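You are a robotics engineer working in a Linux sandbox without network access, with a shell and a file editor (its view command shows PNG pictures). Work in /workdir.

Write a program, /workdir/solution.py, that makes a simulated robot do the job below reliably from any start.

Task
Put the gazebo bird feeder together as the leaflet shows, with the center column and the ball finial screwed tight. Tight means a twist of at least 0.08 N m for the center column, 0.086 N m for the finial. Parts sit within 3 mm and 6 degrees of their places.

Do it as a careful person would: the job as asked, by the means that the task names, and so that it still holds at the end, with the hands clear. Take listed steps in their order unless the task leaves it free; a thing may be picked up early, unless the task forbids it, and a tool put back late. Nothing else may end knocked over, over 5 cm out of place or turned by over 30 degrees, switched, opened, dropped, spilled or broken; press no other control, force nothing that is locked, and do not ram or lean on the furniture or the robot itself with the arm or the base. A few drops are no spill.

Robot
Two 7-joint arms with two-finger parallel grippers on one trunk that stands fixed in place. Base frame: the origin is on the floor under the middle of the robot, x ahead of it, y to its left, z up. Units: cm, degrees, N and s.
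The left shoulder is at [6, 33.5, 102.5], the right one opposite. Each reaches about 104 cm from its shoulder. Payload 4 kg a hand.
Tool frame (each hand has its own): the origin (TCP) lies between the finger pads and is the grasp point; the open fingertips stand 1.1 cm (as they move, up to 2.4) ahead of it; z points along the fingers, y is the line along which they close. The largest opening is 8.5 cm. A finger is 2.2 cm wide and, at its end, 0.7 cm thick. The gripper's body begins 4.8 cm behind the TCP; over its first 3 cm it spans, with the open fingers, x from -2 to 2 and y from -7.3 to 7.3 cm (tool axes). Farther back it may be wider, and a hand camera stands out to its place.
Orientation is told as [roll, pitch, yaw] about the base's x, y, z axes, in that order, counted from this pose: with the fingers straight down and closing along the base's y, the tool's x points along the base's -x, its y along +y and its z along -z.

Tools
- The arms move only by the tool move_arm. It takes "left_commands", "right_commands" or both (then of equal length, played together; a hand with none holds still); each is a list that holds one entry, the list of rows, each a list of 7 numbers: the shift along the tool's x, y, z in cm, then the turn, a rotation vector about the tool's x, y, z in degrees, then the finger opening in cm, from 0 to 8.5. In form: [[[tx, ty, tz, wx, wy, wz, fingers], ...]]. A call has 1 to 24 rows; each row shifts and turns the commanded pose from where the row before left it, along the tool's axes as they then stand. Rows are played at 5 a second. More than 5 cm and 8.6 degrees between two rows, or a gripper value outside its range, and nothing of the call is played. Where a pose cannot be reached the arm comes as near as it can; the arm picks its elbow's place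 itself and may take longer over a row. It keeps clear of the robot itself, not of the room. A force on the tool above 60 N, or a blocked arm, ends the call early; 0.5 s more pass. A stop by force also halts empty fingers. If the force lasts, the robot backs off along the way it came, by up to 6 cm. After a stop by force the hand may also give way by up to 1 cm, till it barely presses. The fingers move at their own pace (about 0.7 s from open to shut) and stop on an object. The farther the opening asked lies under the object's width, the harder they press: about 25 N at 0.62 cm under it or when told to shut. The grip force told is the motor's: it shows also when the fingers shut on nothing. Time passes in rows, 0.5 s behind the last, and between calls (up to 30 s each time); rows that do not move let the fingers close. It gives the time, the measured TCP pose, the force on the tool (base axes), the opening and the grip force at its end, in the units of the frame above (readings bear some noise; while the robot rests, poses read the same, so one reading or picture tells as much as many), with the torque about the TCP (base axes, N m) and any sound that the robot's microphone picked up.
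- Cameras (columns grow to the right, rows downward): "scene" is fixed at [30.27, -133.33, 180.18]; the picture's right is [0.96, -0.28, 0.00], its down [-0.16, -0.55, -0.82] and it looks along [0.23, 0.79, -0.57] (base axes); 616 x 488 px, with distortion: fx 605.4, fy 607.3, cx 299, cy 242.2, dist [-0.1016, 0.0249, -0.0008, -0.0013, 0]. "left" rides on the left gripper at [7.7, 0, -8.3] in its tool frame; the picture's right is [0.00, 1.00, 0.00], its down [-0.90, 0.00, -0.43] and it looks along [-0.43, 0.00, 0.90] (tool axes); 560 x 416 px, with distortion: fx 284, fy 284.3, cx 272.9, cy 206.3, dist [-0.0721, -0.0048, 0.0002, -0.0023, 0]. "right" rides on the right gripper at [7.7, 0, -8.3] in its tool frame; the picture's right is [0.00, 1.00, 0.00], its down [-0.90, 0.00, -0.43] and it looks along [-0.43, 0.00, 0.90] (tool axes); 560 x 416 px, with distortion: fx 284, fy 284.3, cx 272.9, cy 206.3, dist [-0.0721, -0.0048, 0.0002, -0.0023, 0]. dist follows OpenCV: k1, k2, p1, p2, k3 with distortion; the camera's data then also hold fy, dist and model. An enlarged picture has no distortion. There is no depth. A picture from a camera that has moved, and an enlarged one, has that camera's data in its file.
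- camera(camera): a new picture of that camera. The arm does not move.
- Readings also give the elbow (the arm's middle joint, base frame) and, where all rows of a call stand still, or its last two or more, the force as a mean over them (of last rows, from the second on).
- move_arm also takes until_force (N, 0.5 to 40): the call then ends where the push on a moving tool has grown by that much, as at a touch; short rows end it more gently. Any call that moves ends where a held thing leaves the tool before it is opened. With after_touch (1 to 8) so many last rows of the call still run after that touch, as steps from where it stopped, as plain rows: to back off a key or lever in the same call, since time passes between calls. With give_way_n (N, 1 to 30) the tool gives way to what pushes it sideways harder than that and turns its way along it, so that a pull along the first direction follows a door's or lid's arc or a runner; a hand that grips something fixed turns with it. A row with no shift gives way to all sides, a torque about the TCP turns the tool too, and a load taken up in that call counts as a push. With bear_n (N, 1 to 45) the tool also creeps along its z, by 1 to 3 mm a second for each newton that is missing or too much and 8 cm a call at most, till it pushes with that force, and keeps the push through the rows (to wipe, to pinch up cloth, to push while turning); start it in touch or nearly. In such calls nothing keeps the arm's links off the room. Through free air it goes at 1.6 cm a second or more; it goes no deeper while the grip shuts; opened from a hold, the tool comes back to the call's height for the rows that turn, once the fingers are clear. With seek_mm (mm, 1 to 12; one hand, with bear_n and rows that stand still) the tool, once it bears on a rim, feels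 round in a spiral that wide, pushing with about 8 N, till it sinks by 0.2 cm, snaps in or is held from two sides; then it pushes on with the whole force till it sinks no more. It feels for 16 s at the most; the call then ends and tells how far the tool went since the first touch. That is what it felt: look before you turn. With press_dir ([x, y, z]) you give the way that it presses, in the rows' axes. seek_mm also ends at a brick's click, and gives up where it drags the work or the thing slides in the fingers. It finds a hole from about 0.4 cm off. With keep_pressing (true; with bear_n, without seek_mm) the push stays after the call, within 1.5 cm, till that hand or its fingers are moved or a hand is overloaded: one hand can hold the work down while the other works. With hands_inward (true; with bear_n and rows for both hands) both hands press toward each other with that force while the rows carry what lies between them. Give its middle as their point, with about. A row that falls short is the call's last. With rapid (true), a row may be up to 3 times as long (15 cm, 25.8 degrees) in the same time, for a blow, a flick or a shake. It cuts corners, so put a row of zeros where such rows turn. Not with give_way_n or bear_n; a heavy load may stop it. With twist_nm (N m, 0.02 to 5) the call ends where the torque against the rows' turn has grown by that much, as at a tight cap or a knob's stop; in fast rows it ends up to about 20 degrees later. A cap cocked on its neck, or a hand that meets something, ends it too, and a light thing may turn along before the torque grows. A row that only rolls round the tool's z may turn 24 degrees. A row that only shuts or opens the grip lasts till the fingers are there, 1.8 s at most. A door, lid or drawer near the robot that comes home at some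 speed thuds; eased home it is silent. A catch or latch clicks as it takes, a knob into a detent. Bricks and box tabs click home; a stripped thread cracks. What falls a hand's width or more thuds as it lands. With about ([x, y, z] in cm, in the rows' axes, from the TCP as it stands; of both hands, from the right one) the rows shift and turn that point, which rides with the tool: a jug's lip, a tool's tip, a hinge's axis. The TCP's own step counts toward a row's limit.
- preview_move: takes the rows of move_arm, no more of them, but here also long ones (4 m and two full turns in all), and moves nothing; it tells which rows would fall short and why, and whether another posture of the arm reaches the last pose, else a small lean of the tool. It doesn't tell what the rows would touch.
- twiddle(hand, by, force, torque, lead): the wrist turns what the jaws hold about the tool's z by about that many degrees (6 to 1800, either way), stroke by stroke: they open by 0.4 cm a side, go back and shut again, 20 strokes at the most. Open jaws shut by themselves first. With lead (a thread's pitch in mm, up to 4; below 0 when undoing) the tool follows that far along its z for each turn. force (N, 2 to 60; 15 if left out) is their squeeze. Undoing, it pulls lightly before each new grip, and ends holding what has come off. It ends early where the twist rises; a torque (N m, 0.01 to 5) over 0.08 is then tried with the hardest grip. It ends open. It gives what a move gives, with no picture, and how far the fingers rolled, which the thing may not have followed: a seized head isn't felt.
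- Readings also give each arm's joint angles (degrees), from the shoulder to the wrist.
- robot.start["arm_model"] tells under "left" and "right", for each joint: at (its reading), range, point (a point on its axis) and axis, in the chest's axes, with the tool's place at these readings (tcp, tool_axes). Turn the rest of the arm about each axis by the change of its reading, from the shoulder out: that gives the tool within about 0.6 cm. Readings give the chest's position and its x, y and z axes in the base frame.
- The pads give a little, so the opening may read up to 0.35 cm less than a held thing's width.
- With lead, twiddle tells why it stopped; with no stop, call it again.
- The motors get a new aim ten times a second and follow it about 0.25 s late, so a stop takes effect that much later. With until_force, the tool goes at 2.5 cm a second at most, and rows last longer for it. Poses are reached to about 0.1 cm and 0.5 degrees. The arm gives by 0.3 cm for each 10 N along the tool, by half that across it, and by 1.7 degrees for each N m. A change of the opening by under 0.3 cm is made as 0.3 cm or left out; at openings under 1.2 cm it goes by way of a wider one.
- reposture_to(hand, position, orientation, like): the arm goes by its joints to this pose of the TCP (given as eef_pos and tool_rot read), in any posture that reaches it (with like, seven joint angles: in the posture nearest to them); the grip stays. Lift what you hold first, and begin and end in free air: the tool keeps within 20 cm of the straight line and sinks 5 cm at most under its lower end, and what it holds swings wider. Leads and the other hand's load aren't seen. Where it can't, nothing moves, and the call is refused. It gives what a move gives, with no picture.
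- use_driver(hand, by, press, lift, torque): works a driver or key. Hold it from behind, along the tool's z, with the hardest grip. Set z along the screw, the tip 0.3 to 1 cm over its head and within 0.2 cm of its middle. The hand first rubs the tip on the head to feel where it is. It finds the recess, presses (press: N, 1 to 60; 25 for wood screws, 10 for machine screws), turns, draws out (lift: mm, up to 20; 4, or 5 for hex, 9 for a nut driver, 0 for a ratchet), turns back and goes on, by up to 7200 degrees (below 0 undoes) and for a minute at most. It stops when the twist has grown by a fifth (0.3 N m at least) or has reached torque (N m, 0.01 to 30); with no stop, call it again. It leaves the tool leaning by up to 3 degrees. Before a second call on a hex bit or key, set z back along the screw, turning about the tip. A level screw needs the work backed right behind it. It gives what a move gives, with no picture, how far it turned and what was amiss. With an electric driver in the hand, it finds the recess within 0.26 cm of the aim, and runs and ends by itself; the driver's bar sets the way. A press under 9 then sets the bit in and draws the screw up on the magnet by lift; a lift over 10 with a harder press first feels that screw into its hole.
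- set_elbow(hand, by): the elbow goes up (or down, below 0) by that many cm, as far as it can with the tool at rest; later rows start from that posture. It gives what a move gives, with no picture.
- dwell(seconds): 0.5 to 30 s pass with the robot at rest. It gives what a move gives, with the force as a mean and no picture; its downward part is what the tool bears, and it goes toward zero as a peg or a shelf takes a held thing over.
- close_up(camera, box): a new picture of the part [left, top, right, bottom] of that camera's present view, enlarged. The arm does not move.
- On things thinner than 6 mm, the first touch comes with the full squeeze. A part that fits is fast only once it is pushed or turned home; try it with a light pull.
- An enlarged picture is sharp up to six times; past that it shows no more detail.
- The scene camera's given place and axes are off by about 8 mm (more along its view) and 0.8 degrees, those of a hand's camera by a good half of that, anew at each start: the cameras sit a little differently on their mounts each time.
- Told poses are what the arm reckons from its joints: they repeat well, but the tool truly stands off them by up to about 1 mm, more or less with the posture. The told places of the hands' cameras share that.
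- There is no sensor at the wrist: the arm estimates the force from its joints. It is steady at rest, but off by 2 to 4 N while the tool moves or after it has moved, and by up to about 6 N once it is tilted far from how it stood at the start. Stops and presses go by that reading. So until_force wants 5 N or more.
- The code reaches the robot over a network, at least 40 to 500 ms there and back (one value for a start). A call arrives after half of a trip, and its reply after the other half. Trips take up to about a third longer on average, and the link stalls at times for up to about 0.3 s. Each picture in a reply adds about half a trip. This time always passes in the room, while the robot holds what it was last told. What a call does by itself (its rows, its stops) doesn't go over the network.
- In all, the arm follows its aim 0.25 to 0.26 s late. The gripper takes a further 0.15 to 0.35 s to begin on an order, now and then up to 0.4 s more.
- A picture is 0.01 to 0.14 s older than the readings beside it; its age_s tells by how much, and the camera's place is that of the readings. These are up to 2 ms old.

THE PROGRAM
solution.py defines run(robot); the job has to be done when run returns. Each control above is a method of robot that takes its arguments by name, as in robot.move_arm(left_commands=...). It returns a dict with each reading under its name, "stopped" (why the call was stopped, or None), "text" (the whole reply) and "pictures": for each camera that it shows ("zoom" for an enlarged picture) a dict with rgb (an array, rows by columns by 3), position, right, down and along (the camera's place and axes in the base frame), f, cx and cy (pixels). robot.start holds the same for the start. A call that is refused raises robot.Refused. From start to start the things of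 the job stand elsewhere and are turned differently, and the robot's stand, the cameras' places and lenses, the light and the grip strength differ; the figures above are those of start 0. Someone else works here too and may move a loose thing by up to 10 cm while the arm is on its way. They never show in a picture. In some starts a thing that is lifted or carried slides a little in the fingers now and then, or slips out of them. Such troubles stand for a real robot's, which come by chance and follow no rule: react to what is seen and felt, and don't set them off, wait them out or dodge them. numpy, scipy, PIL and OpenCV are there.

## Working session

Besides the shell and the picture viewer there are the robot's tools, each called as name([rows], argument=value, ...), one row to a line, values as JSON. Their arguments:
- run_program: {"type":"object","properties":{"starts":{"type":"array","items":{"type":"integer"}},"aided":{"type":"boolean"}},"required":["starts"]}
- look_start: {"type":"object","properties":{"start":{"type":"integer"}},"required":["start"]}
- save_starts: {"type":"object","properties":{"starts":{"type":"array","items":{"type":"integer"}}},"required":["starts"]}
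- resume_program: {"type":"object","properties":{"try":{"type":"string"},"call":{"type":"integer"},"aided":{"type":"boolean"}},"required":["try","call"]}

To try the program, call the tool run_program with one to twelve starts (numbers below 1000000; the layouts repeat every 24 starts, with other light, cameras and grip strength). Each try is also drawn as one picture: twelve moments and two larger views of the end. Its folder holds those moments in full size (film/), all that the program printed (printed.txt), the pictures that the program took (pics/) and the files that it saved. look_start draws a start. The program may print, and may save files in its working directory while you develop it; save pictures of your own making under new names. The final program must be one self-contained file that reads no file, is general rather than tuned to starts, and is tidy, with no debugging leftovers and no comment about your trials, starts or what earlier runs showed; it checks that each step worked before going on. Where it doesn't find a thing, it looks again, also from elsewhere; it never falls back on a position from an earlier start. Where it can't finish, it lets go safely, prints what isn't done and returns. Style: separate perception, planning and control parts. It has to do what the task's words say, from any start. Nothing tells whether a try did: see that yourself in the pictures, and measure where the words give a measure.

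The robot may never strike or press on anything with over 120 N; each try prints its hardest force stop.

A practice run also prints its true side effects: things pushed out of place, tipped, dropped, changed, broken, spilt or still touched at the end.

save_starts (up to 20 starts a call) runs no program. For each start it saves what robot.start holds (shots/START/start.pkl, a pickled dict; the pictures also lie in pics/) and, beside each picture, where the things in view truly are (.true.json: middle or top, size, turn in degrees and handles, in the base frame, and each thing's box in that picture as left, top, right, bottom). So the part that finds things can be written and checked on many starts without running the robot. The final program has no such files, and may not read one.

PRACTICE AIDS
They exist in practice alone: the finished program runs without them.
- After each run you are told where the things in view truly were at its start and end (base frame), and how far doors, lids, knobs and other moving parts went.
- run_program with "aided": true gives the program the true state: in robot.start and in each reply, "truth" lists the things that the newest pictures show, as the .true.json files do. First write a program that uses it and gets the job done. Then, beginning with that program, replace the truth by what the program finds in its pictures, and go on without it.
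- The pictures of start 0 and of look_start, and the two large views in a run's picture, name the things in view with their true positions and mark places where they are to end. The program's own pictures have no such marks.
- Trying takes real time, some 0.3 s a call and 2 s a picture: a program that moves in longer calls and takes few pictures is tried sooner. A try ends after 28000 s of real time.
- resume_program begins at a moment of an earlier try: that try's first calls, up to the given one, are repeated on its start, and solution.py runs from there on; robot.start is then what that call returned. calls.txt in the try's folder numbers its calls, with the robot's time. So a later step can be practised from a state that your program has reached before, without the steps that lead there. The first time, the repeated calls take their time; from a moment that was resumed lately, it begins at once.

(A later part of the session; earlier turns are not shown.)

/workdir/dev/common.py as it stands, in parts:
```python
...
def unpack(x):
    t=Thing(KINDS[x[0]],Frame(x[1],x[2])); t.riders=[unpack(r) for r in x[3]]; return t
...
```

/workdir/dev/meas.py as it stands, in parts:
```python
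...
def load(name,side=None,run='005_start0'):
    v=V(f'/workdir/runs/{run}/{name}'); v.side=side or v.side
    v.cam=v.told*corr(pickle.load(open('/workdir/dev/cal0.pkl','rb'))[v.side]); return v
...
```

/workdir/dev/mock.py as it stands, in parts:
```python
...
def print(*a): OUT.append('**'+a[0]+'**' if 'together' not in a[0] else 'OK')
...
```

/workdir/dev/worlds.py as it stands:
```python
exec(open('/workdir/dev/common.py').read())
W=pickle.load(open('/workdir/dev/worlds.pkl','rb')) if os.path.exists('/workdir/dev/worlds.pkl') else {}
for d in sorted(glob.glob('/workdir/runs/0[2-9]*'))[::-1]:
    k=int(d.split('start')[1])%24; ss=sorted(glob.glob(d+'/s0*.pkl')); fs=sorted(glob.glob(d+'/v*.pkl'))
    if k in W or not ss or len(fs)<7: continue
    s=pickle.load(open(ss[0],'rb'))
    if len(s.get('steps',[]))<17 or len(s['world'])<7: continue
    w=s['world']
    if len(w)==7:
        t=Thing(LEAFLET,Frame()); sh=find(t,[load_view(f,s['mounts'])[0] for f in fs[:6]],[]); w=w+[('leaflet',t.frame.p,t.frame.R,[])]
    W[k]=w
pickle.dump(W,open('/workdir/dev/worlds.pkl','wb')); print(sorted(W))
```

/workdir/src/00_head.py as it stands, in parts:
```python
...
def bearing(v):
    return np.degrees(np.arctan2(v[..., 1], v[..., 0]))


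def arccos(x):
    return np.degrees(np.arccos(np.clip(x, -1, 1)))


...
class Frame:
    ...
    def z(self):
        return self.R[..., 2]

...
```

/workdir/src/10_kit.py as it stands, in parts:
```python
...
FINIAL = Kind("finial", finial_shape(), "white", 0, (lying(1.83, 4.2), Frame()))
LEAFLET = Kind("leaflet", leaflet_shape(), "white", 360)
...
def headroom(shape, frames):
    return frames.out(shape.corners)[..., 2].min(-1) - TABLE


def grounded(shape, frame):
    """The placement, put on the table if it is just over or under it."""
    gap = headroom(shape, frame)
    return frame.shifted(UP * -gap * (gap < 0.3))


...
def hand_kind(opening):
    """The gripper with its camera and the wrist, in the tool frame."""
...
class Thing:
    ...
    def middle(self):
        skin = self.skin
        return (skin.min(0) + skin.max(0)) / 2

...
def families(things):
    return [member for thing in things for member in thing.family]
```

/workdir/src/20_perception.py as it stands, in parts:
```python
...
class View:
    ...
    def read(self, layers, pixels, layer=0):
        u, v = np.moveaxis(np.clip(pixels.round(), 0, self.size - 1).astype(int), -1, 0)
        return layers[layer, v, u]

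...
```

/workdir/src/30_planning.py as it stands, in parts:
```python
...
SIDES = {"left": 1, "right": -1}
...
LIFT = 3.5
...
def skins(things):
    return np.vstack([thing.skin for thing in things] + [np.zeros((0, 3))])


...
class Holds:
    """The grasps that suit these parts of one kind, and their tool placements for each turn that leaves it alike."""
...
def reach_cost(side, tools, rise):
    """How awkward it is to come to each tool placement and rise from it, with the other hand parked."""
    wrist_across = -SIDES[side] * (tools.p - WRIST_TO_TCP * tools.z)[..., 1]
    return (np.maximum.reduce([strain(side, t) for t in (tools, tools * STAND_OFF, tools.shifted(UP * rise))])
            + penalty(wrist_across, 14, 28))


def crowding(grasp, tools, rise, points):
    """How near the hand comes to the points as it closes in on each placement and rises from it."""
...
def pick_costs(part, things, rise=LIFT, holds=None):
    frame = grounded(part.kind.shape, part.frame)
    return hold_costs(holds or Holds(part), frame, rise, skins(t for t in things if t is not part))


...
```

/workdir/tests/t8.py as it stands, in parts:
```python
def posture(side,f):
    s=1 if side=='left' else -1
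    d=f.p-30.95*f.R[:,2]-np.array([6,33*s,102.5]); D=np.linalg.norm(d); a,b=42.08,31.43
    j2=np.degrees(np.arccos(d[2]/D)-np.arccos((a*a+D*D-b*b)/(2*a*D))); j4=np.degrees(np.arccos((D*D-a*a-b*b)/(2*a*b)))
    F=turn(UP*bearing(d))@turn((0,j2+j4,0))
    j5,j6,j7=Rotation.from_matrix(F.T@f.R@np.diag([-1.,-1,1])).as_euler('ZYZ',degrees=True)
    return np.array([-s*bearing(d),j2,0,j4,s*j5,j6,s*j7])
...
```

```bash
cd /workdir && python3 dev/worlds.py && cat > /tmp/dbg.py <<'EOF'
exec(open('/workdir/dev/common.py').read())
W=pickle.load(open('/workdir/dev/worlds.pkl','rb'))
for k in sorted(W):
    things=families([unpack(x) for x in W[k]]); f=next(t for t in things if t.kind is FINIAL); leaf=next(t for t in things if t.kind is LEAFLET)
    print(k,f.middle[:2].round(),round(float(bearing(f.frame.z))),'leaf',leaf.frame.p[:2].round(),'%.1f %.1f'%(pick_costs(f,things).min(),pick_costs(f,[]).min()))
things=families([unpack(x) for x in W[22]]); f=next(t for t in things if t.kind is FINIAL); H=Holds(f); tools=grounded(FINIAL.shape,f.frame)*H.tools
for g,gr in enumerate(H.grasps):
    for side in SIDES:
        rc=reach_cost(side,tools[g],LIFT)
        for a in np.where(np.isfinite(rc)&(tools[g].z[:,2]<0))[0]:
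            t=tools[g][a:a+1]; hr=headroom(hand_kind(round(gr.width,1)).shape,t)[0]
            if hr>-0.3: print(g,side,a,'reach %.1f head %.2f roll %.2f crowd %.1f'%(rc[a],hr,abs(t.R[0,2,1]),crowding(gr,t,LIFT,skins(x for x in things if x is not f))[0]))
g=len(H.grasps)-2
for a in range(24):
    t=tools[g][a]
    if t.z[2]<-.3: print(a,'tilt %.0f'%arccos(-t.z[2]),[(posture(s,t)[1].round(1),posture(s,t)[0][4:].round()) for s in SIDES],headroom(hand_kind(4.7).shape,t).round(2))
EOF
python3 /tmp/dbg.py | sed 's/np.float64//g; s/array//g'
```

```text
[0, 1, 2, 3, 4, 5, 6, 7, 8, 9, 10, 11, 12, 13, 14, 15, 16, 17, 18, 19, 20, 22, 23]
0 [54. -1.] -49 leaf [96. -7.] 0.5 0.4
1 [55. -5.] -119 leaf [93.  1.] 0.5 0.5
2 [56.  6.] -42 leaf [94. -6.] 0.5 0.5
3 [53. -4.] -22 leaf [94. -8.] 0.5 0.5
4 [58. -2.] -140 leaf [96.  6.] 0.5 0.3
5 [56.  1.] -94 leaf [95. -6.] 0.5 0.5
6 [70. 26.] 154 leaf [97.  9.] 0.6 0.6
7 [54. -3.] -142 leaf [96. -6.] 0.3 0.3
8 [66. 29.] -67 leaf [87.  7.] 0.5 0.5
9 [ 62. -10.] 38 leaf [ 96. -10.] 0.8 0.8
10 [75. 25.] 86 leaf [93.  8.] 1.3 1.3
11 [57.  4.] -27 leaf [96. -3.] 0.5 0.5
12 [84.  8.] -167 leaf [93.  5.] 1.5 1.1
13 [54.  5.] 16 leaf [96. 15.] 0.5 0.5
14 [59.  3.] -145 leaf [97.  2.] 0.2 0.2
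15 [55. 14.] 51 leaf [89. -7.] 1.3 0.4
16 [57. 11.] 26 leaf [97.  7.] 0.5 0.5
17 [57.  2.] 31 leaf [91.  2.] 0.5 0.5
18 [57. 14.] -6 leaf [89.  7.] 0.5 0.5
19 [60.  5.] -100 leaf [98.  4.] 0.5 0.5
20 [61.  4.] -8 leaf [87. -5.] 0.6 0.6
22 [89.  2.] -70 leaf [95. -5.] inf 3.8
23 [57. 13.] 102 leaf [92. 16.] 0.7 0.5
34 left 19 reach 2.1 head -0.26 roll 0.26 crowd inf
36 left 19 reach 2.5 head -0.29 roll 0.26 crowd inf
38 left 4 reach 2.8 head 0.10 roll 0.07 crowd inf
0 tilt 4 [((90.4), ([  3.,  96., -41.])), ((90.3), ([-4., 93., -2.]))] 0.68
1 tilt 16 [((84.2), ([ 14.,  85., -45.])), ((82.0), ([-4., 78., -2.]))] 0.42
2 tilt 30 [((78.6), ([ 26.,  74., -51.])), ((74.1), ([-3., 61., -3.]))] 0.23
3 tilt 45 [((74.2), ([ 41.,  65., -62.])), ((67.5), ([-4., 14., -1.]))] 0.12
4 tilt 60 [((71.5), ([ 70.,  52., -94.])), ((63.2), ([177.,  16., 178.]))] 0.1
20 tilt 60 [((112.7), ([-36., 135., -48.])), ((118.6), ([ -6., 145.,  -2.]))] -2.65
21 tilt 45 [((108.1), ([-25., 126., -43.])), ((113.1), ([ -6., 133.,  -2.]))] 0.12
22 tilt 30 [((102.7), ([-15., 117., -40.])), ((106.3), ([ -5., 120.,  -2.]))] 0.23
23 tilt 16 [((96.7), ([ -6., 107., -40.])), ((98.6), ([ -5., 107.,  -2.]))] 0.42
```

```bash
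cd /workdir; ls; ls src dev; wc -l src/*.py; diff -r src /tmp/src_049 && echo same
```

```text
__pycache__
dev
kin0.py
lib0.py
m1.png
m2.png
m3.png
mk.sh
mont.py
pics
pk.py
runs
shots
solution.py
src
start0
tests
tr.py
dev:
cal0.pkl
common.py
drops.py
drops_025.json
drops_026.json
ed.py
falls
fs.py
held.py
ins.py
legs.py
m24.py
m_base.py
m_base2.py
m_parts.py
m_parts2.py
meas.py
mock.py
mr.py
ov.py
rect.py
sheet.py
slides.py
st.py
t_aside.py
t_cal.py
t_fall.py
t_find.py
t_find2.py
t_gauge.py
t_ik.py
t_ik2.py
t_leaf.py
t_pick.py
t_plan.py
t_rail.py
t_reach.py
t_roll.py
t_survey.py
t_wedge.py
t_why.py
tail.py
twist.py
twist2.py
twist3.py
worlds.pkl
worlds.py
x_drop.py
x_far.py
x_flip.py
x_force.py
x_open.py
x_rake.py
x_tq.py
x_tq2.py
x_tq3.py

src:
00_head.py
10_kit.py
20_perception.py
30_planning.py
40_control.py
50_job.py
   250 src/00_head.py
   181 src/10_kit.py
   427 src/20_perception.py
   610 src/30_planning.py
   230 src/40_control.py
   444 src/50_job.py
  2142 total
same
```

```bash
cd /workdir; cat src/50_job.py
```

```text
# ======================================================================================================
# The job
# ======================================================================================================

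LOOKOUTS = [[((64, 16, 102), 85, 5), ((58, 16, 112), 0, 27), ((60, 10, 102), -135, 5)],
            [((52, 34, 103), -100, 5), ((72, 34, 104), 20, 30), ((68, 4, 104), -30, 30)]]
NUDGES = [np.zeros(3)] * 2 + [*(0.08 * heading(np.array([0, 180, 90, 270]))), *(0.16 * heading(SIX_WAYS + 30))]
SEEN = 0.45
ATTEMPTS = 7


class Job:
    """Knows where everything is, and puts the feeder together step by step.

    A thing is loose, rides in a rack or on the base, or is missing. Strays are parts that have left their first
    place, so that they may have come to lie any way.
    """

    def __init__(self, robot):
        self.arms = Rig(robot).arms
        self.missing = [Thing(kind, Frame())
                        for kind in (BASE, RING, ROOF, RAILING_RACK, POST_RACK, TUBE, FINIAL, LEAFLET)]
        self.base = self.missing[0]
        self.loose, self.strays = [], set()
        self.steps, self.fitted = list(STEPS), {}
        self.part = self.origin = None
        self.setbacks = 0

    @property
    def things(self):
        return families(self.loose)

    @property
    def step(self):
        return self.steps[0]

    @property
    def seat(self):
        return self.base.frame * self.step.seat

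    def spare(self, kind):
        return [thing for thing in self.things if thing.kind is kind and thing not in self.base.riders]

    def carrier(self, part):
        return next(thing for thing in self.loose + self.missing if part in thing.family)

    def single_out(self, part):
        """Count the part as a thing of its own, no longer as a rider."""
        self.strays.add(part)
        if self.carrier(part) is not part:
            self.carrier(part).riders.remove(part)
            self.loose.append(part)

    # Looking

    def look_around(self, lookouts):
        views, lowest = [], self.seat.out(self.step.kind.shape.corners)[:, 2].max() + 5
        for side, arm in self.arms.items():
            if not arm.load:
                home = tool_frame(parked(side).p, 0)
                for (x, y, z), azimuth, tilt in lookouts:
                    if azimuth < 0 < arm.tool.yaw * SIDES[side] - 90:
                        arm.glide(home, 4.5)
                    arm.glide(tool_frame((x, y * SIDES[side], max(z, lowest)), azimuth * SIDES[side], tilt), 4.5)
                    views.append(arm.look())
                arm.glide(home, 4.5)
                arm.park(self.things)
        return views

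    def look_closely(self, thing):
        """Views of a thing and of what lies around it, from all sides."""
        views, things = [], self.things + [thing]
        for side, arm in self.arms.items():
            if not arm.load:
                for lookout in plan_tour(side, thing, [view.camera.p for view in views], things, arm.other.limbs):
                    arm.travel(lookout, things)
                    views.append(arm.look(np.vstack([thing.skin + shift for shift in polygon(7, 0)])))
                arm.park(things)
        return [view for view in views if view]

    def survey(self):
        """Calibrate the cameras and find the kit."""
        for arm in self.arms.values():
            arm.reposture()
        views = self.look_around(LOOKOUTS[0])
        calibrate(views)
        self.take_stock(views)

    def take_stock(self, views):
        """See which things are still in their places, and look for the others, also from elsewhere."""
        resting = [thing for thing in self.loose if all(thing is not arm.load for arm in self.arms.values())]
        for thing in resting:
            share, count = confirm(thing, views, self.things)
            if self.may_have_fallen(thing) or share < SEEN and (count > 30 or thing is self.part):
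                self.loose.remove(thing)
                self.missing.append(thing)
        if not self.find_missing(views) and not self.find_missing(views + self.look_around(LOOKOUTS[1])):
            self.strays.update(thing for thing in resting if thing in self.missing and not thing.kind.contents)
            raise Mishap(f"the {self.missing[0].kind.name} is nowhere to be seen")
        rider = self.lost_rider(views)
        if rider:
            if rider in self.fitted:
                self.steps.insert(0, self.fitted.pop(rider))
            self.single_out(rider)
            self.take_stock(views)

    def lost_rider(self, views):
        """The part in work if it has left its rack, or one of those fitted last that has left its seat, or None."""
        if self.part and self.part not in self.loose and support([self.part], views, self.things)[0] < 0.3:
            return self.part
        for part in [part for part in self.base.riders if part.kind is self.base.riders[-1].kind]:
            share, count = support([part], views, self.things)
            if share < 0.2 and count > 100:
                return part
        return None

    def may_have_fallen(self, thing):
        return thing in self.strays and thing is not self.base and (thing is self.part or thing in self.missing)

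    def find_missing(self, views):
        for thing in sorted(self.missing, key=lambda thing: (self.may_have_fallen(thing), -len(thing.skin))):
            last_seen = thing.frame
            share = find(thing, views, self.things)
            if self.may_have_fallen(thing):
                share = self.trace(thing, last_seen, views)
            if share >= SEEN:
                self.missing.remove(thing)
                self.loose.append(thing)
            else:
                thing.move_to(last_seen)
        return not self.missing

    def trace(self, part, start, views):
        """Find out how a part has landed: roughly from the views, and then from close by. Gives its support."""
        hints, overviews = [part.frame, start], views[::len(LOOKOUTS[0])]
        if part is self.part:
            hints += [self.origin, self.seat, self.seat.shifted(UP * self.step.thread)]
        if find_fallen(part, start, hints, views, self.things) < SEEN:
            part.move_to(start.shifted(UP * -headroom(part.kind.shape, start)))
        return find_fallen(part, start, hints, self.look_closely(part) + overviews, self.things)

    def observe(self, arm):
        """Views of the base and the part in work: from the working hand, and from the other where it sees them."""
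        watcher = arm.other
        lookout = plan_lookout(watcher.side, watcher.tool, self.part, self.things + [arm.hand], arm.limbs)
        if lookout is not None:
            watcher.glide(lookout)
        points = skins([self.part] + self.base.family)
        return [view for view in (arm.look(points), watcher.look(points)) if view]

    def track_base(self, views, *guesses):
        track([(Guess.resting(self.base, 0.15, 1), Guess.resting(self.base, 0.8, 12)), *guesses], views, self.things)
        if support(self.base.family, views, self.things)[0] < SEEN:
            raise Mishap("the base is not where it was")

    def measure(self, arm):
        """See how the held part stands to the base."""
        self.track_base(self.observe(arm), arm.load_guesses)

    def inspect(self, arm):
        """See that the part stands over its seat, and give how high."""
        part, views = self.part, self.observe(arm)
        height = part.frame.p[2] - self.seat.p[2]
        self.track_base(views)
        part.move_to(self.seat.shifted(UP * height))
        upright = Guess(part, part.frame, (0.06, 0.06, 0.3, 0.4, 0.4, 1))
        if self.step.thread:
            search(upright, views, self.things)
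        else:
            track([(upright, Guess(part, part.frame, (0.2, 0.2, 0.6, 3, 3, 3)))], views, self.things)
        if support([part], views, self.things)[0] < 0.3 or not self.seated(part):
            raise Mishap(f"the {part.kind.name} does not sit in its place")
        return part.frame.p[2] - self.seat.p[2]

    def seated(self, part):
        """Whether the part sits in the present step's seat, or on its thread if it has one."""
        offset = self.seat.inverse() * part.frame
        return max(length(offset.p[:2]), abs(offset.p[2])) < 0.35 + self.step.thread and arccos(offset.z[2]) < 5

    # Handling

    def approach(self, transfer):
        """Go to a part, look where exactly it is, and bring the fingers to it."""
        arm, part = self.arms[transfer.side], transfer.part
        carrier, hold = self.carrier(part), part.frame.inverse() * transfer.pick
        self.part, self.origin, self.setbacks = part, part.frame, 0
        arm.other.park(self.things)
        arm.opening = transfer.grasp.opening
        arm.travel(transfer.pick * STAND_OFF, self.things)
        arm.raise_elbow()
        views = [arm.look(np.vstack([part.skin, near(skins(carrier.family), part.middle, 9)]))]
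        track([(Guess.resting(carrier, 0.15, 1), Guess.resting(carrier, 0.8, 6))], views, self.things)
        if support(carrier.family, views, self.things)[0] < SEEN:
            raise Mishap(f"the {part.kind.name} is not where it was")
        arm.close_in(part.frame * hold, transfer.grasp)
        return arm

    def take(self, transfer):
        part, hold = transfer.part, transfer.part.frame.inverse() * transfer.pick
        arm = self.approach(transfer)
        if not arm.grip():
            raise Mishap(f"the fingers did not close on the {part.kind.name}")
        self.single_out(part)
        miss = arm.tool.inverse() * part.frame * hold
        part.move_to(arm.tool * Frame(miss.p * (1, 0, 1), turn(turn_of(miss.R) * Y_AXIS)) * hold.inverse())
        arm.load = part
        return arm

    def placing(self, arm, goal, rise):
        place = plan_place(arm.side, arm.tool, arm.load, arm.grasp, goal, rise, self.things)
        if place is None:
            raise Mishap(f"the {arm.load.kind.name} sits too badly in the fingers")
        return place

    def carry(self, arm, place, rise):
        arm.travel(place.shifted(UP * rise), self.things)
        arm.raise_elbow()

    def fetch(self, transfer, rise):
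        arm = self.take(transfer)
        arm.glide(arm.tool.shifted(UP * LIFT), 0.7)
        self.carry(arm, transfer.place, rise)
        return arm

    def set_down(self, arm, goal):
        """Lower the held part onto the table, and leave it there."""
        part = arm.load
        if unsteadiness(part.kind, goal):
            track([arm.load_guesses], self.observe(arm), self.things)
            arm.glide(self.placing(arm, goal, 0).shifted(UP * 1.5), 0.7)
        place = self.placing(arm, goal, 0).shifted(UP * -0.1)
        if not (arm.feel(place, 7, 0.3) or arm.feel(place, 7, 0.3)) and arm.tool.p[2] > place.p[2] + 1:
            raise Mishap(f"the {part.kind.name} does not come down onto the table")
        arm.leave()
        part.move_to(goal)

    def put_down(self, arm):
        goal = plan_put_down(arm.side, arm.tool, arm.load, arm.grasp, self.things)
        if goal is None:
            raise Mishap(f"there is no room to put the {arm.load.kind.name} down")
        self.carry(arm, self.placing(arm, goal, LIFT), LIFT)
        self.set_down(arm, goal)

    def insert(self, arm):
        """Lower the held part onto its seat, looking again and trying a hair aside where it catches."""
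        part, step = arm.load, self.step
        poise = step.engage + 0.7
        if step.entry > poise + 2:
            self.measure(arm)
            place = self.placing(arm, self.seat, step.entry)
            arm.travel(place.shifted(UP * step.entry), self.things)
            for height in (step.entry - 0.6, poise):
                station = place.shifted(UP * height)
                if not (arm.feel(station, 8) or arm.feel(station, 6)):
                    raise Mishap(f"the {part.kind.name} met something on its way down")
        for nudge in NUDGES:
            self.measure(arm)
            place = self.placing(arm, self.seat, step.entry).shifted(nudge)
            foot = (place * arm.tool.inverse() * part.frame).p
            arm.glide(place.shifted(UP * (poise - 0.15)), 0.4)
            arm.glide(arm.tool.shifted(foot + UP * (step.engage + 0.2) - part.frame.p), 0.2)
            arm.feel(arm.tool.shifted(foot - UP * 0.25 - part.frame.p), 6, 0.15)
            if self.seated(part):
                return arm.leave()
            arm.glide(arm.tool.shifted(UP * max(poise + foot[2] - part.frame.p[2], 0.7)), 0.4)
        raise Mishap(f"the {part.kind.name} does not go into its seat")

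    def screw(self):
        """Turn the part down in rounds, until it has had its due turns and has given three signs of being tight.

        A sign is a round on the seat that takes it no deeper, or that takes the twist asked for more than the first.
        """
        step, plan = self.step, plan_strokes(self.part, self.things)
        if plan is None:
            raise Mishap(f"no hand can turn the {step.kind.name}")
        side, grasp, hold, sweep = plan
        arm = self.arms[side]
        arm.other.park(self.things)
        arm.opening = grasp.opening
        self.carry(arm, Frame(self.part.frame.p) * spin(-sweep) * hold * STAND_OFF, 0)
        height, turns, due, signs, torques = self.inspect(arm), 0, 0, 0, []
        while turns < step.turns + 8:
            axis, far = Frame(self.seat.p + UP * height), height > 0.25
            if far or not turns:
                due = turns + step.turns * height / step.thread + 1
            strokes = round((720 if far else 360) / sweep)
            arm.close_in(axis * spin(-sweep) * hold, grasp)
            torques.append(arm.wind(axis, hold, sweep, strokes))
            arm.leave()
            turns += strokes * sweep / 360
            before, height = height, self.inspect(arm)
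            if height < 0.2:
                signs += int(before - height < 0.04) + int(torques[-1] - torques[0] > step.twist)
            if signs >= 3 and turns >= due:
                return
        raise Mishap(f"the {step.kind.name} does not screw down")

    # The order of work

    def make_room(self):
        """Shift the base to where the arms reach it well, with the finial out of its way."""
        shift = plan_site(self.base, self.steps, [t for t in self.things if t.kind is not FINIAL])
        cleared = self.clear_site(shift.goal if shift else self.base.frame)
        if not cleared:
            shift = plan_site(self.base, self.steps, self.things)
        if shift:
            arm = self.take(shift)
            arm.glide(arm.tool.shifted(UP * 0.6), 0.3)
            arm.glide((shift.goal * self.base.frame.inverse() * arm.tool).shifted(UP * 0.6), 1.0)
            self.set_down(arm, shift.goal)
            if not cleared:
                self.clear_site(shift.goal)

    def clear_site(self, site):
        """Set the finial aside if the base would meet it on its way to the site or hem it in. Tells if it is clear."""
        last, (finial,) = STEPS[-1], self.spare(FINIAL)
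        swept = [Thing(BASE, frame) for frame in between(self.base.frame, site, 3)]
        later = swept + [t for t in self.things if t is not finial and t not in self.base.family] \
            + [Thing(step.kind, site * step.seat) for step in STEPS[:-1]]
        direct = clearance(FINIAL.shape, finial.frame[None], skins(swept))[0] > 2.5 \
            and plan_step([last], site, later, [finial])
        if direct and direct.cost < 4:
            return True
        return self.set_aside(finial, site * last.seat, last.entry, later) or bool(direct)

    def set_aside(self, part, goal, rise, later):
        transfer = plan_aside(part, goal, rise, self.things, later)
        if transfer:
            self.set_down(self.fetch(transfer, LIFT), transfer.goal)
        return bool(transfer)

    def rake(self, part):
        """Draw a fallen part into the open, and see where it has come to rest. Tells whether that could be tried."""
        transfer = plan_rake(part, self.things)
        if transfer:
            arm = self.approach(transfer)
            start = arm.tool
            self.single_out(part)
            arm.feel(start.shifted(transfer.place.p - transfer.pick.p), 12, 0.3)
            part.move(Frame(arm.tool.p - start.p))
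            self.recover()
        return bool(transfer)

    def lay_anew(self, part):
        if toppled(part) and not at_hand(part, self.things):
            return self.rake(part)
        return self.set_aside(part, self.seat, self.step.entry, [thing for thing in self.things if thing is not part])

    def plan_fetch(self):
        """How to fetch the next part, a stray first. If no hand can, it is laid down anew or the base is shifted."""
        parts = self.spare(self.step.kind)
        for part in [part for part in parts if part in self.strays]:
            for tries_left in (2, 1, 0):
                transfer = plan_step(self.steps[:1], self.base.frame, self.things, [part])
                if transfer and transfer.cost < 5 or not (tries_left and toppled(part) and self.lay_anew(part)):
                    break
            if transfer:
                return transfer
        for remedy in (self.make_room, lambda: self.lay_anew(parts[0]), None):
            transfer = plan_step(self.steps, self.base.frame, self.things, parts)
            if transfer:
                return transfer
            if remedy:
                remedy()
        raise Mishap(f"no hand can bring the {self.step.kind.name} to its seat")

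    def fit_part(self):
        """Bring the next part to its seat, screw it down if it has a thread, and see that it sits there."""
        step, sitting = self.step, [part for part in self.spare(self.step.kind) if self.seated(part)]
        arm = next((arm for arm in self.arms.values() if arm.load), self.arms["left"])
        if arm.load:
            self.carry(arm, self.placing(arm, self.seat, step.entry), step.entry)
        elif sitting:
            self.part = sitting[0]
        else:
            arm = self.fetch(self.plan_fetch(), step.entry)
        if arm.load:
            self.insert(arm)
        if step.turns:
            self.screw()
        else:
            self.inspect(arm)
        self.part.move_to(self.seat)
        self.loose.remove(self.part)
        self.base.riders.append(self.part)
        self.fitted[self.part] = self.steps.pop(0)
        self.part = None

    def withdraw(self):
        """Bring both hands up and out of the way. A part that is only being carried stays in its hand."""
        for arm in sorted(self.arms.values(), key=lambda arm: arm.tool.p[2]):
            if arm.grasp and arm.load in (None, self.base):
                arm.leave()
            arm.rise()
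            arm.park(self.things)

    def recover(self):
        """After a mishap: withdraw, see where everything is now, and put down a part that gives trouble again."""
        self.withdraw()
        self.take_stock(self.look_around(LOOKOUTS[0]))
        self.setbacks += 1
        for arm in self.arms.values():
            if arm.load and (self.setbacks > 1 or arm.load.kind is not self.step.kind):
                self.put_down(arm)

    def persist(self, action):
        for attempt in range(1, ATTEMPTS + 1):
            try:
                if attempt > 1:
                    self.recover()
                return action()
            except Mishap as mishap:
                if attempt == ATTEMPTS:
                    raise
                print(f"Looking again, as {mishap}.")

    def assemble(self):
        while self.steps:
            self.persist(self.fit_part)

    def stand_clear(self):
        """End with empty hands, away from the work."""
        for _ in range(3):
            with contextlib.suppress(Mishap):
                self.withdraw()
                for arm in self.arms.values():
                    if arm.load:
                        self.put_down(arm)
                        self.withdraw()
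                return

    def run(self):
        try:
            self.persist(self.survey)
            self.persist(self.make_room)
            self.assemble()
            print("The bird feeder is put together.")
        except Mishap as mishap:
            print(f"Stopped, as {mishap}. Not done: {', '.join(step.kind.name for step in self.steps)}.")
        self.stand_clear()


def run(robot):
    Job(robot).run()
```

```bash
cd /workdir; cat src/00_head.py src/10_kit.py
```

```text
"""Assembles the gazebo bird feeder: column, seed tube, railings, posts, eave ring, roof, finial.

The file has six parts: geometry, the kit's shapes, perception, planning, control, and the job.
Lengths are in cm, angles in degrees, forces in N, all in the robot's base frame unless told otherwise.
"""
import contextlib
import copy
import functools
import itertools
from dataclasses import dataclass

import cv2
import numpy as np
from scipy.optimize import linear_sum_assignment
from scipy.sparse.csgraph import dijkstra
from scipy.spatial import ConvexHull
from scipy.spatial.transform import Rotation

# ======================================================================================================
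# Geometry
# ======================================================================================================

X_AXIS, Y_AXIS, UP = np.eye(3)
FINGERS_DOWN = np.diag([1.0, -1.0, -1.0])
DICE = np.random.default_rng(0)


def length(v):
    return np.linalg.norm(v, axis=-1)


def unit(v):
    return v / np.maximum(length(v), 1e-12)[..., None]


def heading(degrees):
    """Level unit vector(s) at that angle from the x axis."""
    a = np.radians(degrees)
    return np.stack([np.cos(a), np.sin(a), np.zeros_like(a)], -1)


def bearing(v):
    return np.degrees(np.arctan2(v[..., 1], v[..., 0]))


def arccos(x):
    return np.degrees(np.arccos(np.clip(x, -1, 1)))


def wrap(angle, period=360.0):
    return (angle + period / 2) % period - period / 2


def along(axis, amounts):
    return np.multiply.outer(amounts, axis)


def turn(rotvec):
    """Rotation matrices of rotation vectors given in degrees."""
    rotvec = np.array(rotvec, float)
    return Rotation.from_rotvec(rotvec.reshape(-1, 3), degrees=True).as_matrix().reshape(rotvec.shape + (3,))


def turn_of(matrix):
    return Rotation.from_matrix(np.array(matrix)).as_rotvec(degrees=True)


class Frame:
    """A rigid placement, or an array of them: origin p, and axes as the columns of R."""

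    def __init__(self, p=(0, 0, 0), R=np.eye(3)):
        p, R = np.asarray(p, float), np.asarray(R, float)
        count = np.broadcast_shapes(p.shape[:-1], R.shape[:-2])
        self.p, self.R = np.broadcast_to(p, count + (3,)), np.broadcast_to(R, count + (3, 3))

    @staticmethod
    def upright(p, yaw=0.0):
        return Frame(p, turn(along(UP, yaw)))

    @staticmethod
    def step(six):
        """The placement reached by a shift and a rotation vector."""
        return Frame(six[..., :3], turn(six[..., 3:]))

    @staticmethod
    def join(frames):
        return Frame(np.concatenate([f.p.reshape(-1, 3) for f in frames]),
                     np.concatenate([f.R.reshape(-1, 3, 3) for f in frames]))

    def __len__(self):
        return len(self.p)

    def __getitem__(self, index):
        return Frame(self.p[index], self.R[index])

    def __mul__(self, other):
        return Frame(self.p + (self.R @ other.p[..., None])[..., 0], self.R @ other.R)

    def inverse(self):
        return Frame(R=self.R.swapaxes(-1, -2)) * Frame(-self.p)

    def out(self, points):
        """Rows of points, given in this frame, in the outer frame."""
        return points @ self.R.swapaxes(-1, -2) + self.p[..., None, :]

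    def into(self, points):
        return (points - self.p[..., None, :]) @ self.R

    def shifted(self, shift):
        return Frame(self.p + shift, self.R)

    def motion(self, six):
        """The motion of the outer frame's points that a step in this frame's axes makes."""
        return self * Frame.step(six) * self.inverse()

    @property
    def z(self):
        return self.R[..., 2]

    @property
    def yaw(self):
        return bearing(self.R[..., 0])


def spin(degrees):
    return Frame(R=turn(along(UP, degrees)))


def tool_frame(p, azimuth, tilt=0.0, roll=0.0):
    """Tool placement with the camera on the azimuth's side and the fingers tilted toward that side."""
    return Frame(p, turn(along(UP, azimuth)) @ turn(along(X_AXIS, roll)) @ turn(along(-Y_AXIS, tilt)) @ FINGERS_DOWN)


class Shape:
    """A body made of convex pieces, with the edges and outlines that a camera can see of it."""

    EDGE_SPACING = 0.5

    def __init__(self):
        self.pieces = []
        self.corners = np.zeros((0, 3))
        self.creases = np.zeros((0, 2, 3))
        self.rounds = np.zeros((0, 3))
        self.balls = []

    def solid(self, corners):
        self.pieces.append(ConvexHull(corners))
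        self.corners = np.vstack([self.corners, corners])
        return self

    def line(self, a, b):
        count = max(1, int(length(b - a) / self.EDGE_SPACING))
        points = a + along(b - a, (np.arange(count) + 0.5) / count)
        self.creases = np.vstack([self.creases, [(p, unit(b - a)) for p in points]])
        return self

    def loop(self, corners):
        for a, b in zip(corners, np.roll(corners, 1, 0)):
            self.line(a, b)
        return self

    def circle(self, centre, radius):
        angles = np.linspace(0, 360, max(8, int(2 * np.pi * radius / self.EDGE_SPACING)), endpoint=False)
        self.creases = np.vstack([self.creases, np.stack([centre + radius * heading(angles), heading(angles + 90)], 1)])
        return self

    def prism(self, bottom, top):
        for a, b in zip(bottom, top):
            self.line(a, b)
        return self.loop(bottom).loop(top).solid(np.vstack([bottom, top]))

    def cone(self, r0, z0, r1, z1):
        count = max(2, int((z1 - z0) / self.EDGE_SPACING * 1.5))
        t = (np.arange(count) + 0.5) / count
        rounds = np.stack([r0 + (r1 - r0) * t, z0 + (z1 - z0) * t, np.full(count, (r1 - r0) / (z1 - z0))], 1)
        self.rounds = np.vstack([self.rounds, rounds])
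        return self.solid(np.vstack([polygon(r0, z0, 12), polygon(r1, z1, 12)]))

    def ball(self, radius, z):
        self.balls.append((radius, z))
        latitudes = np.radians([-67, -22, 22, 67])
        return self.solid(np.vstack([polygon(radius * np.cos(a), z + radius * np.sin(a), 8) for a in latitudes]))

    def planes(self):
        """The pieces' face equations as one array: face, piece, coefficient."""
        faces = [np.unique(piece.equations.round(4), axis=0) for piece in self.pieces]
        most = max(map(len, faces))
        return np.stack([np.resize(f, (most, 4)) for f in faces], 1).astype(np.float32)

    def skin(self):
        """Points all over the surface, about 1 cm apart."""
        points = [self.corners, self.creases[:, 0]]
        for piece in self.pieces:
            for triangle in piece.points[piece.simplices]:
                n = int(length(triangle - np.roll(triangle, 1, 0)).max() / 0.7) + 1
                shares = [(i, j, n - i - j) for i in range(n + 1) for j in range(n + 1 - i)]
                points.append(np.array(shares) / n @ triangle)
        points = np.vstack(points)
        return points[np.unique((points / 0.9).round(), axis=0, return_index=True)[1]]

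    def over_faces(self, points):
        return self.planes[..., :3] @ points.reshape(-1, 3).T.astype(np.float32) + self.planes[..., 3:]

    def distance(self, points):
        """How far the points lie outside, at least; below 0 inside."""
        return self.over_faces(points).max(0).min(0).reshape(points.shape[:-1])

    def hides(self, eye, points, margin):
        """Whether the body, grown by the margin, lies between the eye and each point."""
        a, b = self.over_faces(points) - margin, self.over_faces(eye) - margin
        crossing = a / np.where(a == b, 1e-9, a - b)
        enter = np.where(a > 0, np.where(b > 0, 2, crossing), 0).max(0)
        leave = np.where(b > 0, crossing, 1).min(0)
        return (enter < np.minimum(leave, 1)).any(0)

    def outline(self, eyes):
        """Points and directions of the edges, and of the round parts' outlines as each of the eyes sees them."""
        eyes = eyes.reshape(-1, 1, 3)
        points, tangents = ([np.broadcast_to(c, (len(eyes),) + c.shape)] for c in self.creases.swapaxes(0, 1))
        r, z, slope = self.rounds.T
        grazing = (r + slope * (eyes[..., 2] - z)) / np.maximum(length(eyes[..., :2]), 1e-6)
        for side in (1, -1):
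            outward = heading(bearing(eyes) + side * arccos(grazing))
            points.append(outward * np.where(abs(grazing) < 1, r, 0)[..., None] + along(UP, z))
            tangents.append(unit(outward * slope[:, None] + UP))
        for radius, height in self.balls:
            sight = eyes - UP * height
            u = unit(np.cross(sight, (0.6, 0.64, 0.48)))
            ring = heading(np.arange(0, 360, 12.0))
            outward = ring[:, :1] * u + ring[:, 1:2] * np.cross(unit(sight), u)
            near = (radius / length(sight))[..., None]
            points.append(UP * height + radius * (near * unit(sight) + np.sqrt(1 - near ** 2) * outward))
            tangents.append(np.cross(unit(sight), outward))
        return np.concatenate(points, 1), np.concatenate(tangents, 1)


def polygon(radius, z, sides=6):
    return radius * heading(np.arange(sides) * 360 / sides) + UP * z


def rectangle(x0, x1, y0, y1, z):
    return np.array([(x0, y0, z), (x1, y0, z), (x1, y1, z), (x0, y1, z)], float)


def box(x0, x1, y0, y1, z0, z1):
    return rectangle(x0, x1, y0, y1, z0), rectangle(x0, x1, y0, y1, z1)


# ======================================================================================================
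# The kit's shapes. A part's origin is the middle of its foot; a hexagon has a corner on its x axis.
# ======================================================================================================

TABLE, TABLE_FRONT = 74.0, 48.0
SIX_WAYS = np.arange(0.0, 360.0, 60.0)
FLOOR = 1.2
POST_SEATS = Frame(polygon(7.2, FLOOR))
RAILING_SEATS = Frame.upright(6.235 * heading(SIX_WAYS + 30) + UP * FLOOR, SIX_WAYS + 120)


def base_shape():
    shape = Shape().prism(polygon(10, 0), polygon(10, FLOOR)).prism(polygon(9.4, FLOOR), polygon(9.4, 2.6))
    for hole, slot in zip(polygon(7.2, 2.6), RAILING_SEATS):
        shape.circle(hole, 0.85).loop(slot.out(rectangle(-2.36, 2.36, -0.51, 0.51, 2.6 - FLOOR)))
    return shape.circle(UP * 2.6, 2.89)


def column_shape():
    shape = Shape().cone(0.8, 0, 0.8, 18.8).cone(0.8, 18.8, 0.5, 19.3).cone(0.3, 19.3, 0.3, 20.7)
    for z, radius in ((0, 0.8), (18.8, 0.8), (19.3, 0.5), (19.3, 0.3), (20.75, 0.23)):
        shape.circle(UP * z, radius)
    return shape


def tube_shape():
    return Shape().cone(2.8, 0, 2.8, 9.6).circle(UP * 0, 2.8).circle(UP * 9.6, 2.8).circle(UP * 9.6, 2.5)


def railing_shape():
    shape = Shape().prism(*box(-2.3, 2.3, -0.45, 0.45, 0, 5.4))
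    for x, y in itertools.product((-1.7, -1.3, -0.7, -0.3, 0.3, 0.7, 1.3, 1.7), (-0.45, 0.45)):
        shape.line(np.array([x, y, 2.05]), np.array([x, y, 4.7]))
    return shape


def post_shape():
    shape = Shape().cone(0.8, 0, 0.8, 9.6).cone(0.45, 9.6, 0.45, 10.3).cone(0.45, 10.3, 0.2, 10.8)
    return shape.circle(UP * 0, 0.8).circle(UP * 9.6, 0.8)


def ring_shape():
    shape = Shape()
    rims = np.array([polygon(radius, z) for radius in (8.8, 5.6) for z in (0, 1.4)])
    for rim in rims:
        shape.loop(rim)
    for i, hole in enumerate(polygon(7.2, 1.4)):
        shape.solid(rims[:, [i - 1, i]].reshape(-1, 3)).circle(hole, 0.59)
    return shape


def roof_shape():
    shape = Shape().prism(polygon(10.8, 1.1), polygon(2.2, 7.4)).prism(polygon(2.2, 7.4), polygon(2.2, 9.4))
    shape.solid(np.vstack([polygon(10.7, 0.8), polygon(10.7, 1.1)]))
    shape.solid(np.vstack([polygon(5.5, 0), polygon(5.5, 0.8)]))
    return shape.loop(polygon(1.0, 9.4))


def finial_shape():
    shape = Shape().cone(1.8, 0, 1.8, 0.4).cone(1.8, 0.4, 1.05, 1.35).cone(1.05, 1.35, 1.05, 1.8).ball(1.6, 3.1)
    return shape.circle(UP * 0, 1.8).circle(UP * 0.4, 1.8)


def leaflet_shape():
    """A board that stands on its long edge and leans back."""
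    sheet = Frame(R=turn(Y_AXIS * -60)).out(np.vstack(box(0.2, 29.9, -21.05, 21.05, 0, -0.1)))
    return Shape().loop(sheet[:4]).solid(sheet)


def lying(height, dip=0.0):
    """Placement over the table of a part on its side, with its top end dipping by that angle."""
    return Frame(UP * height, turn(X_AXIS * (90 + dip)))


@dataclass(eq=False)
class Kind:
    """A sort of thing: its looks, the turn about z that leaves it alike (0: any), and the ways it can rest."""
    name: str
    shape: Shape
    colour: str
    period: float
    rests: tuple = (Frame(),)
    contents: tuple = ()


BASE = Kind("base", base_shape(), "white", 60)
COLUMN = Kind("center column", column_shape(), "brown", 0, (lying(0.8), Frame()))
TUBE = Kind("seed tube", tube_shape(), "glass", 0, (Frame(), lying(2.8)))
RAILING_ON_END = Frame((-2.7, 0, 2.3), turn(Y_AXIS * 90))
RAILING = Kind("railing", railing_shape(), "green", 180, (lying(0.45), Frame(), RAILING_ON_END))
POST = Kind("post", post_shape(), "white", 0, (lying(0.8), Frame()))
RING = Kind("eave ring", ring_shape(), "white", 60)
ROOF = Kind("roof", roof_shape(), "wood", 60)
FINIAL = Kind("finial", finial_shape(), "white", 0, (lying(1.83, 4.2), Frame()))
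LEAFLET = Kind("leaflet", leaflet_shape(), "white", 360)
RAILING_RACK = Kind("railing rack", Shape().prism(*box(-9.7, 9.7, -4.1, 4.1, 0, 2.35)), "wood", 180, contents=tuple(
    (RAILING, Frame((x, y, 0.6))) for x in (-6.2, 0, 6.2) for y in (-2.2, 2.2)))
POST_RACK = Kind("post rack", Shape().prism(*box(-11.2, 6.85, -4.3, 4.3, 0, 2.3)), "wood", 360, contents=(
    (COLUMN, Frame((-8.95, 2.1, 0.6))), *((POST, Frame((x, y, 0.6))) for x in (-4.4, 0, 4.4) for y in (-2.1, 2.1))))


def centred(kind, rest):
    """The resting placement, shifted so that the thing's middle lies over the origin."""
    return rest.shifted(-rest.out(kind.shape.skin).mean(0) * (1, 1, 0))


def rest_yaws(kind, rest, step):
    """The turns on the table in which a thing resting so looks different. The leaflet faces its reader."""
    if kind is LEAFLET:
        return np.arange(-45, 46, step)
    return np.arange(0, max(kind.period, 1) if rest.z[2] > 0.9 else 360, step)


def headroom(shape, frames):
    return frames.out(shape.corners)[..., 2].min(-1) - TABLE


def grounded(shape, frame):
    """The placement, put on the table if it is just over or under it."""
    gap = headroom(shape, frame)
    return frame.shifted(UP * -gap * (gap < 0.3))


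def fingertip(opening):
    """How far the fingertips stand ahead of the TCP."""
    return np.interp(opening, (0, 3, 5.6, 8.5), (2.4, 2.3, 1.95, 1.1))


@functools.cache
def hand_kind(opening):
    """The gripper with its camera and the wrist, in the tool frame."""
    tip, gap = fingertip(opening), opening / 2
    shape = Shape().cone(4.6, -36, 4.6, -20).cone(4.0, -20, 3.8, -9.7)
    shape.solid(np.vstack([rectangle(-1.6, 1.6, -1.7, 1.7, -4.8), rectangle(-1.6, 1.6, -5, 5, -9.7)]))
    blocks = [(-5.5, -3, -1.7, 1.7, -11.7, -7.8), (6.3, 10.1, -1.7, 1.7, -11.3, -7.8), (3, 7, -1, 1, -12.2, -9.5),
              (3.6, 8.7, -4.7, 4.7, -17, -13.3)]
    linkage = np.array([(1.2, gap, tip - 3.6), (1.2, gap + 1.35, tip - 3.6), (1.4, gap + 3.05, tip - 4.4),
                        (1.5, 6.5 + 0.16 * gap, tip - 9), (1.5, 6, tip - 10.3), (1.95, 0.7 * gap + 1, tip - 5.6),
                        (1.95, 1, -8.5)])
    for side in (1, -1):
        blocks += [(-1.1, 1.1, side * gap, side * (gap + 0.75), tip - 0.6, tip),
                   (-1.1, 1.1, side * gap, side * (gap + 1.35), tip - 3.6, tip - 0.6)]
        shape.solid(np.vstack([linkage * (1, side, 1), linkage * (-1, side, 1)]))
    for block in blocks:
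        shape.solid(np.vstack(box(*block)))
    return Kind("hand", shape, "black", 360)


class Thing:
    """A thing in the room. Those that sit in it are its riders and move with it."""

    def __init__(self, kind, frame):
        self.kind, self.frame = kind, frame
        self.riders = [Thing(content, frame * seat) for content, seat in kind.contents]

    @property
    def family(self):
        return [self] + self.riders

    @property
    def skin(self):
        return self.frame.out(self.kind.shape.skin)

    @property
    def middle(self):
        skin = self.skin
        return (skin.min(0) + skin.max(0)) / 2

    def move(self, motion):
        motion = Frame(motion.p, turn(turn_of(motion.R)))  # keeps rounding errors from building up
        for thing in self.family:
            thing.frame = motion * thing.frame

    def move_to(self, frame):
        self.move(frame * self.frame.inverse())


def families(things):
    return [member for thing in things for member in thing.family]
```

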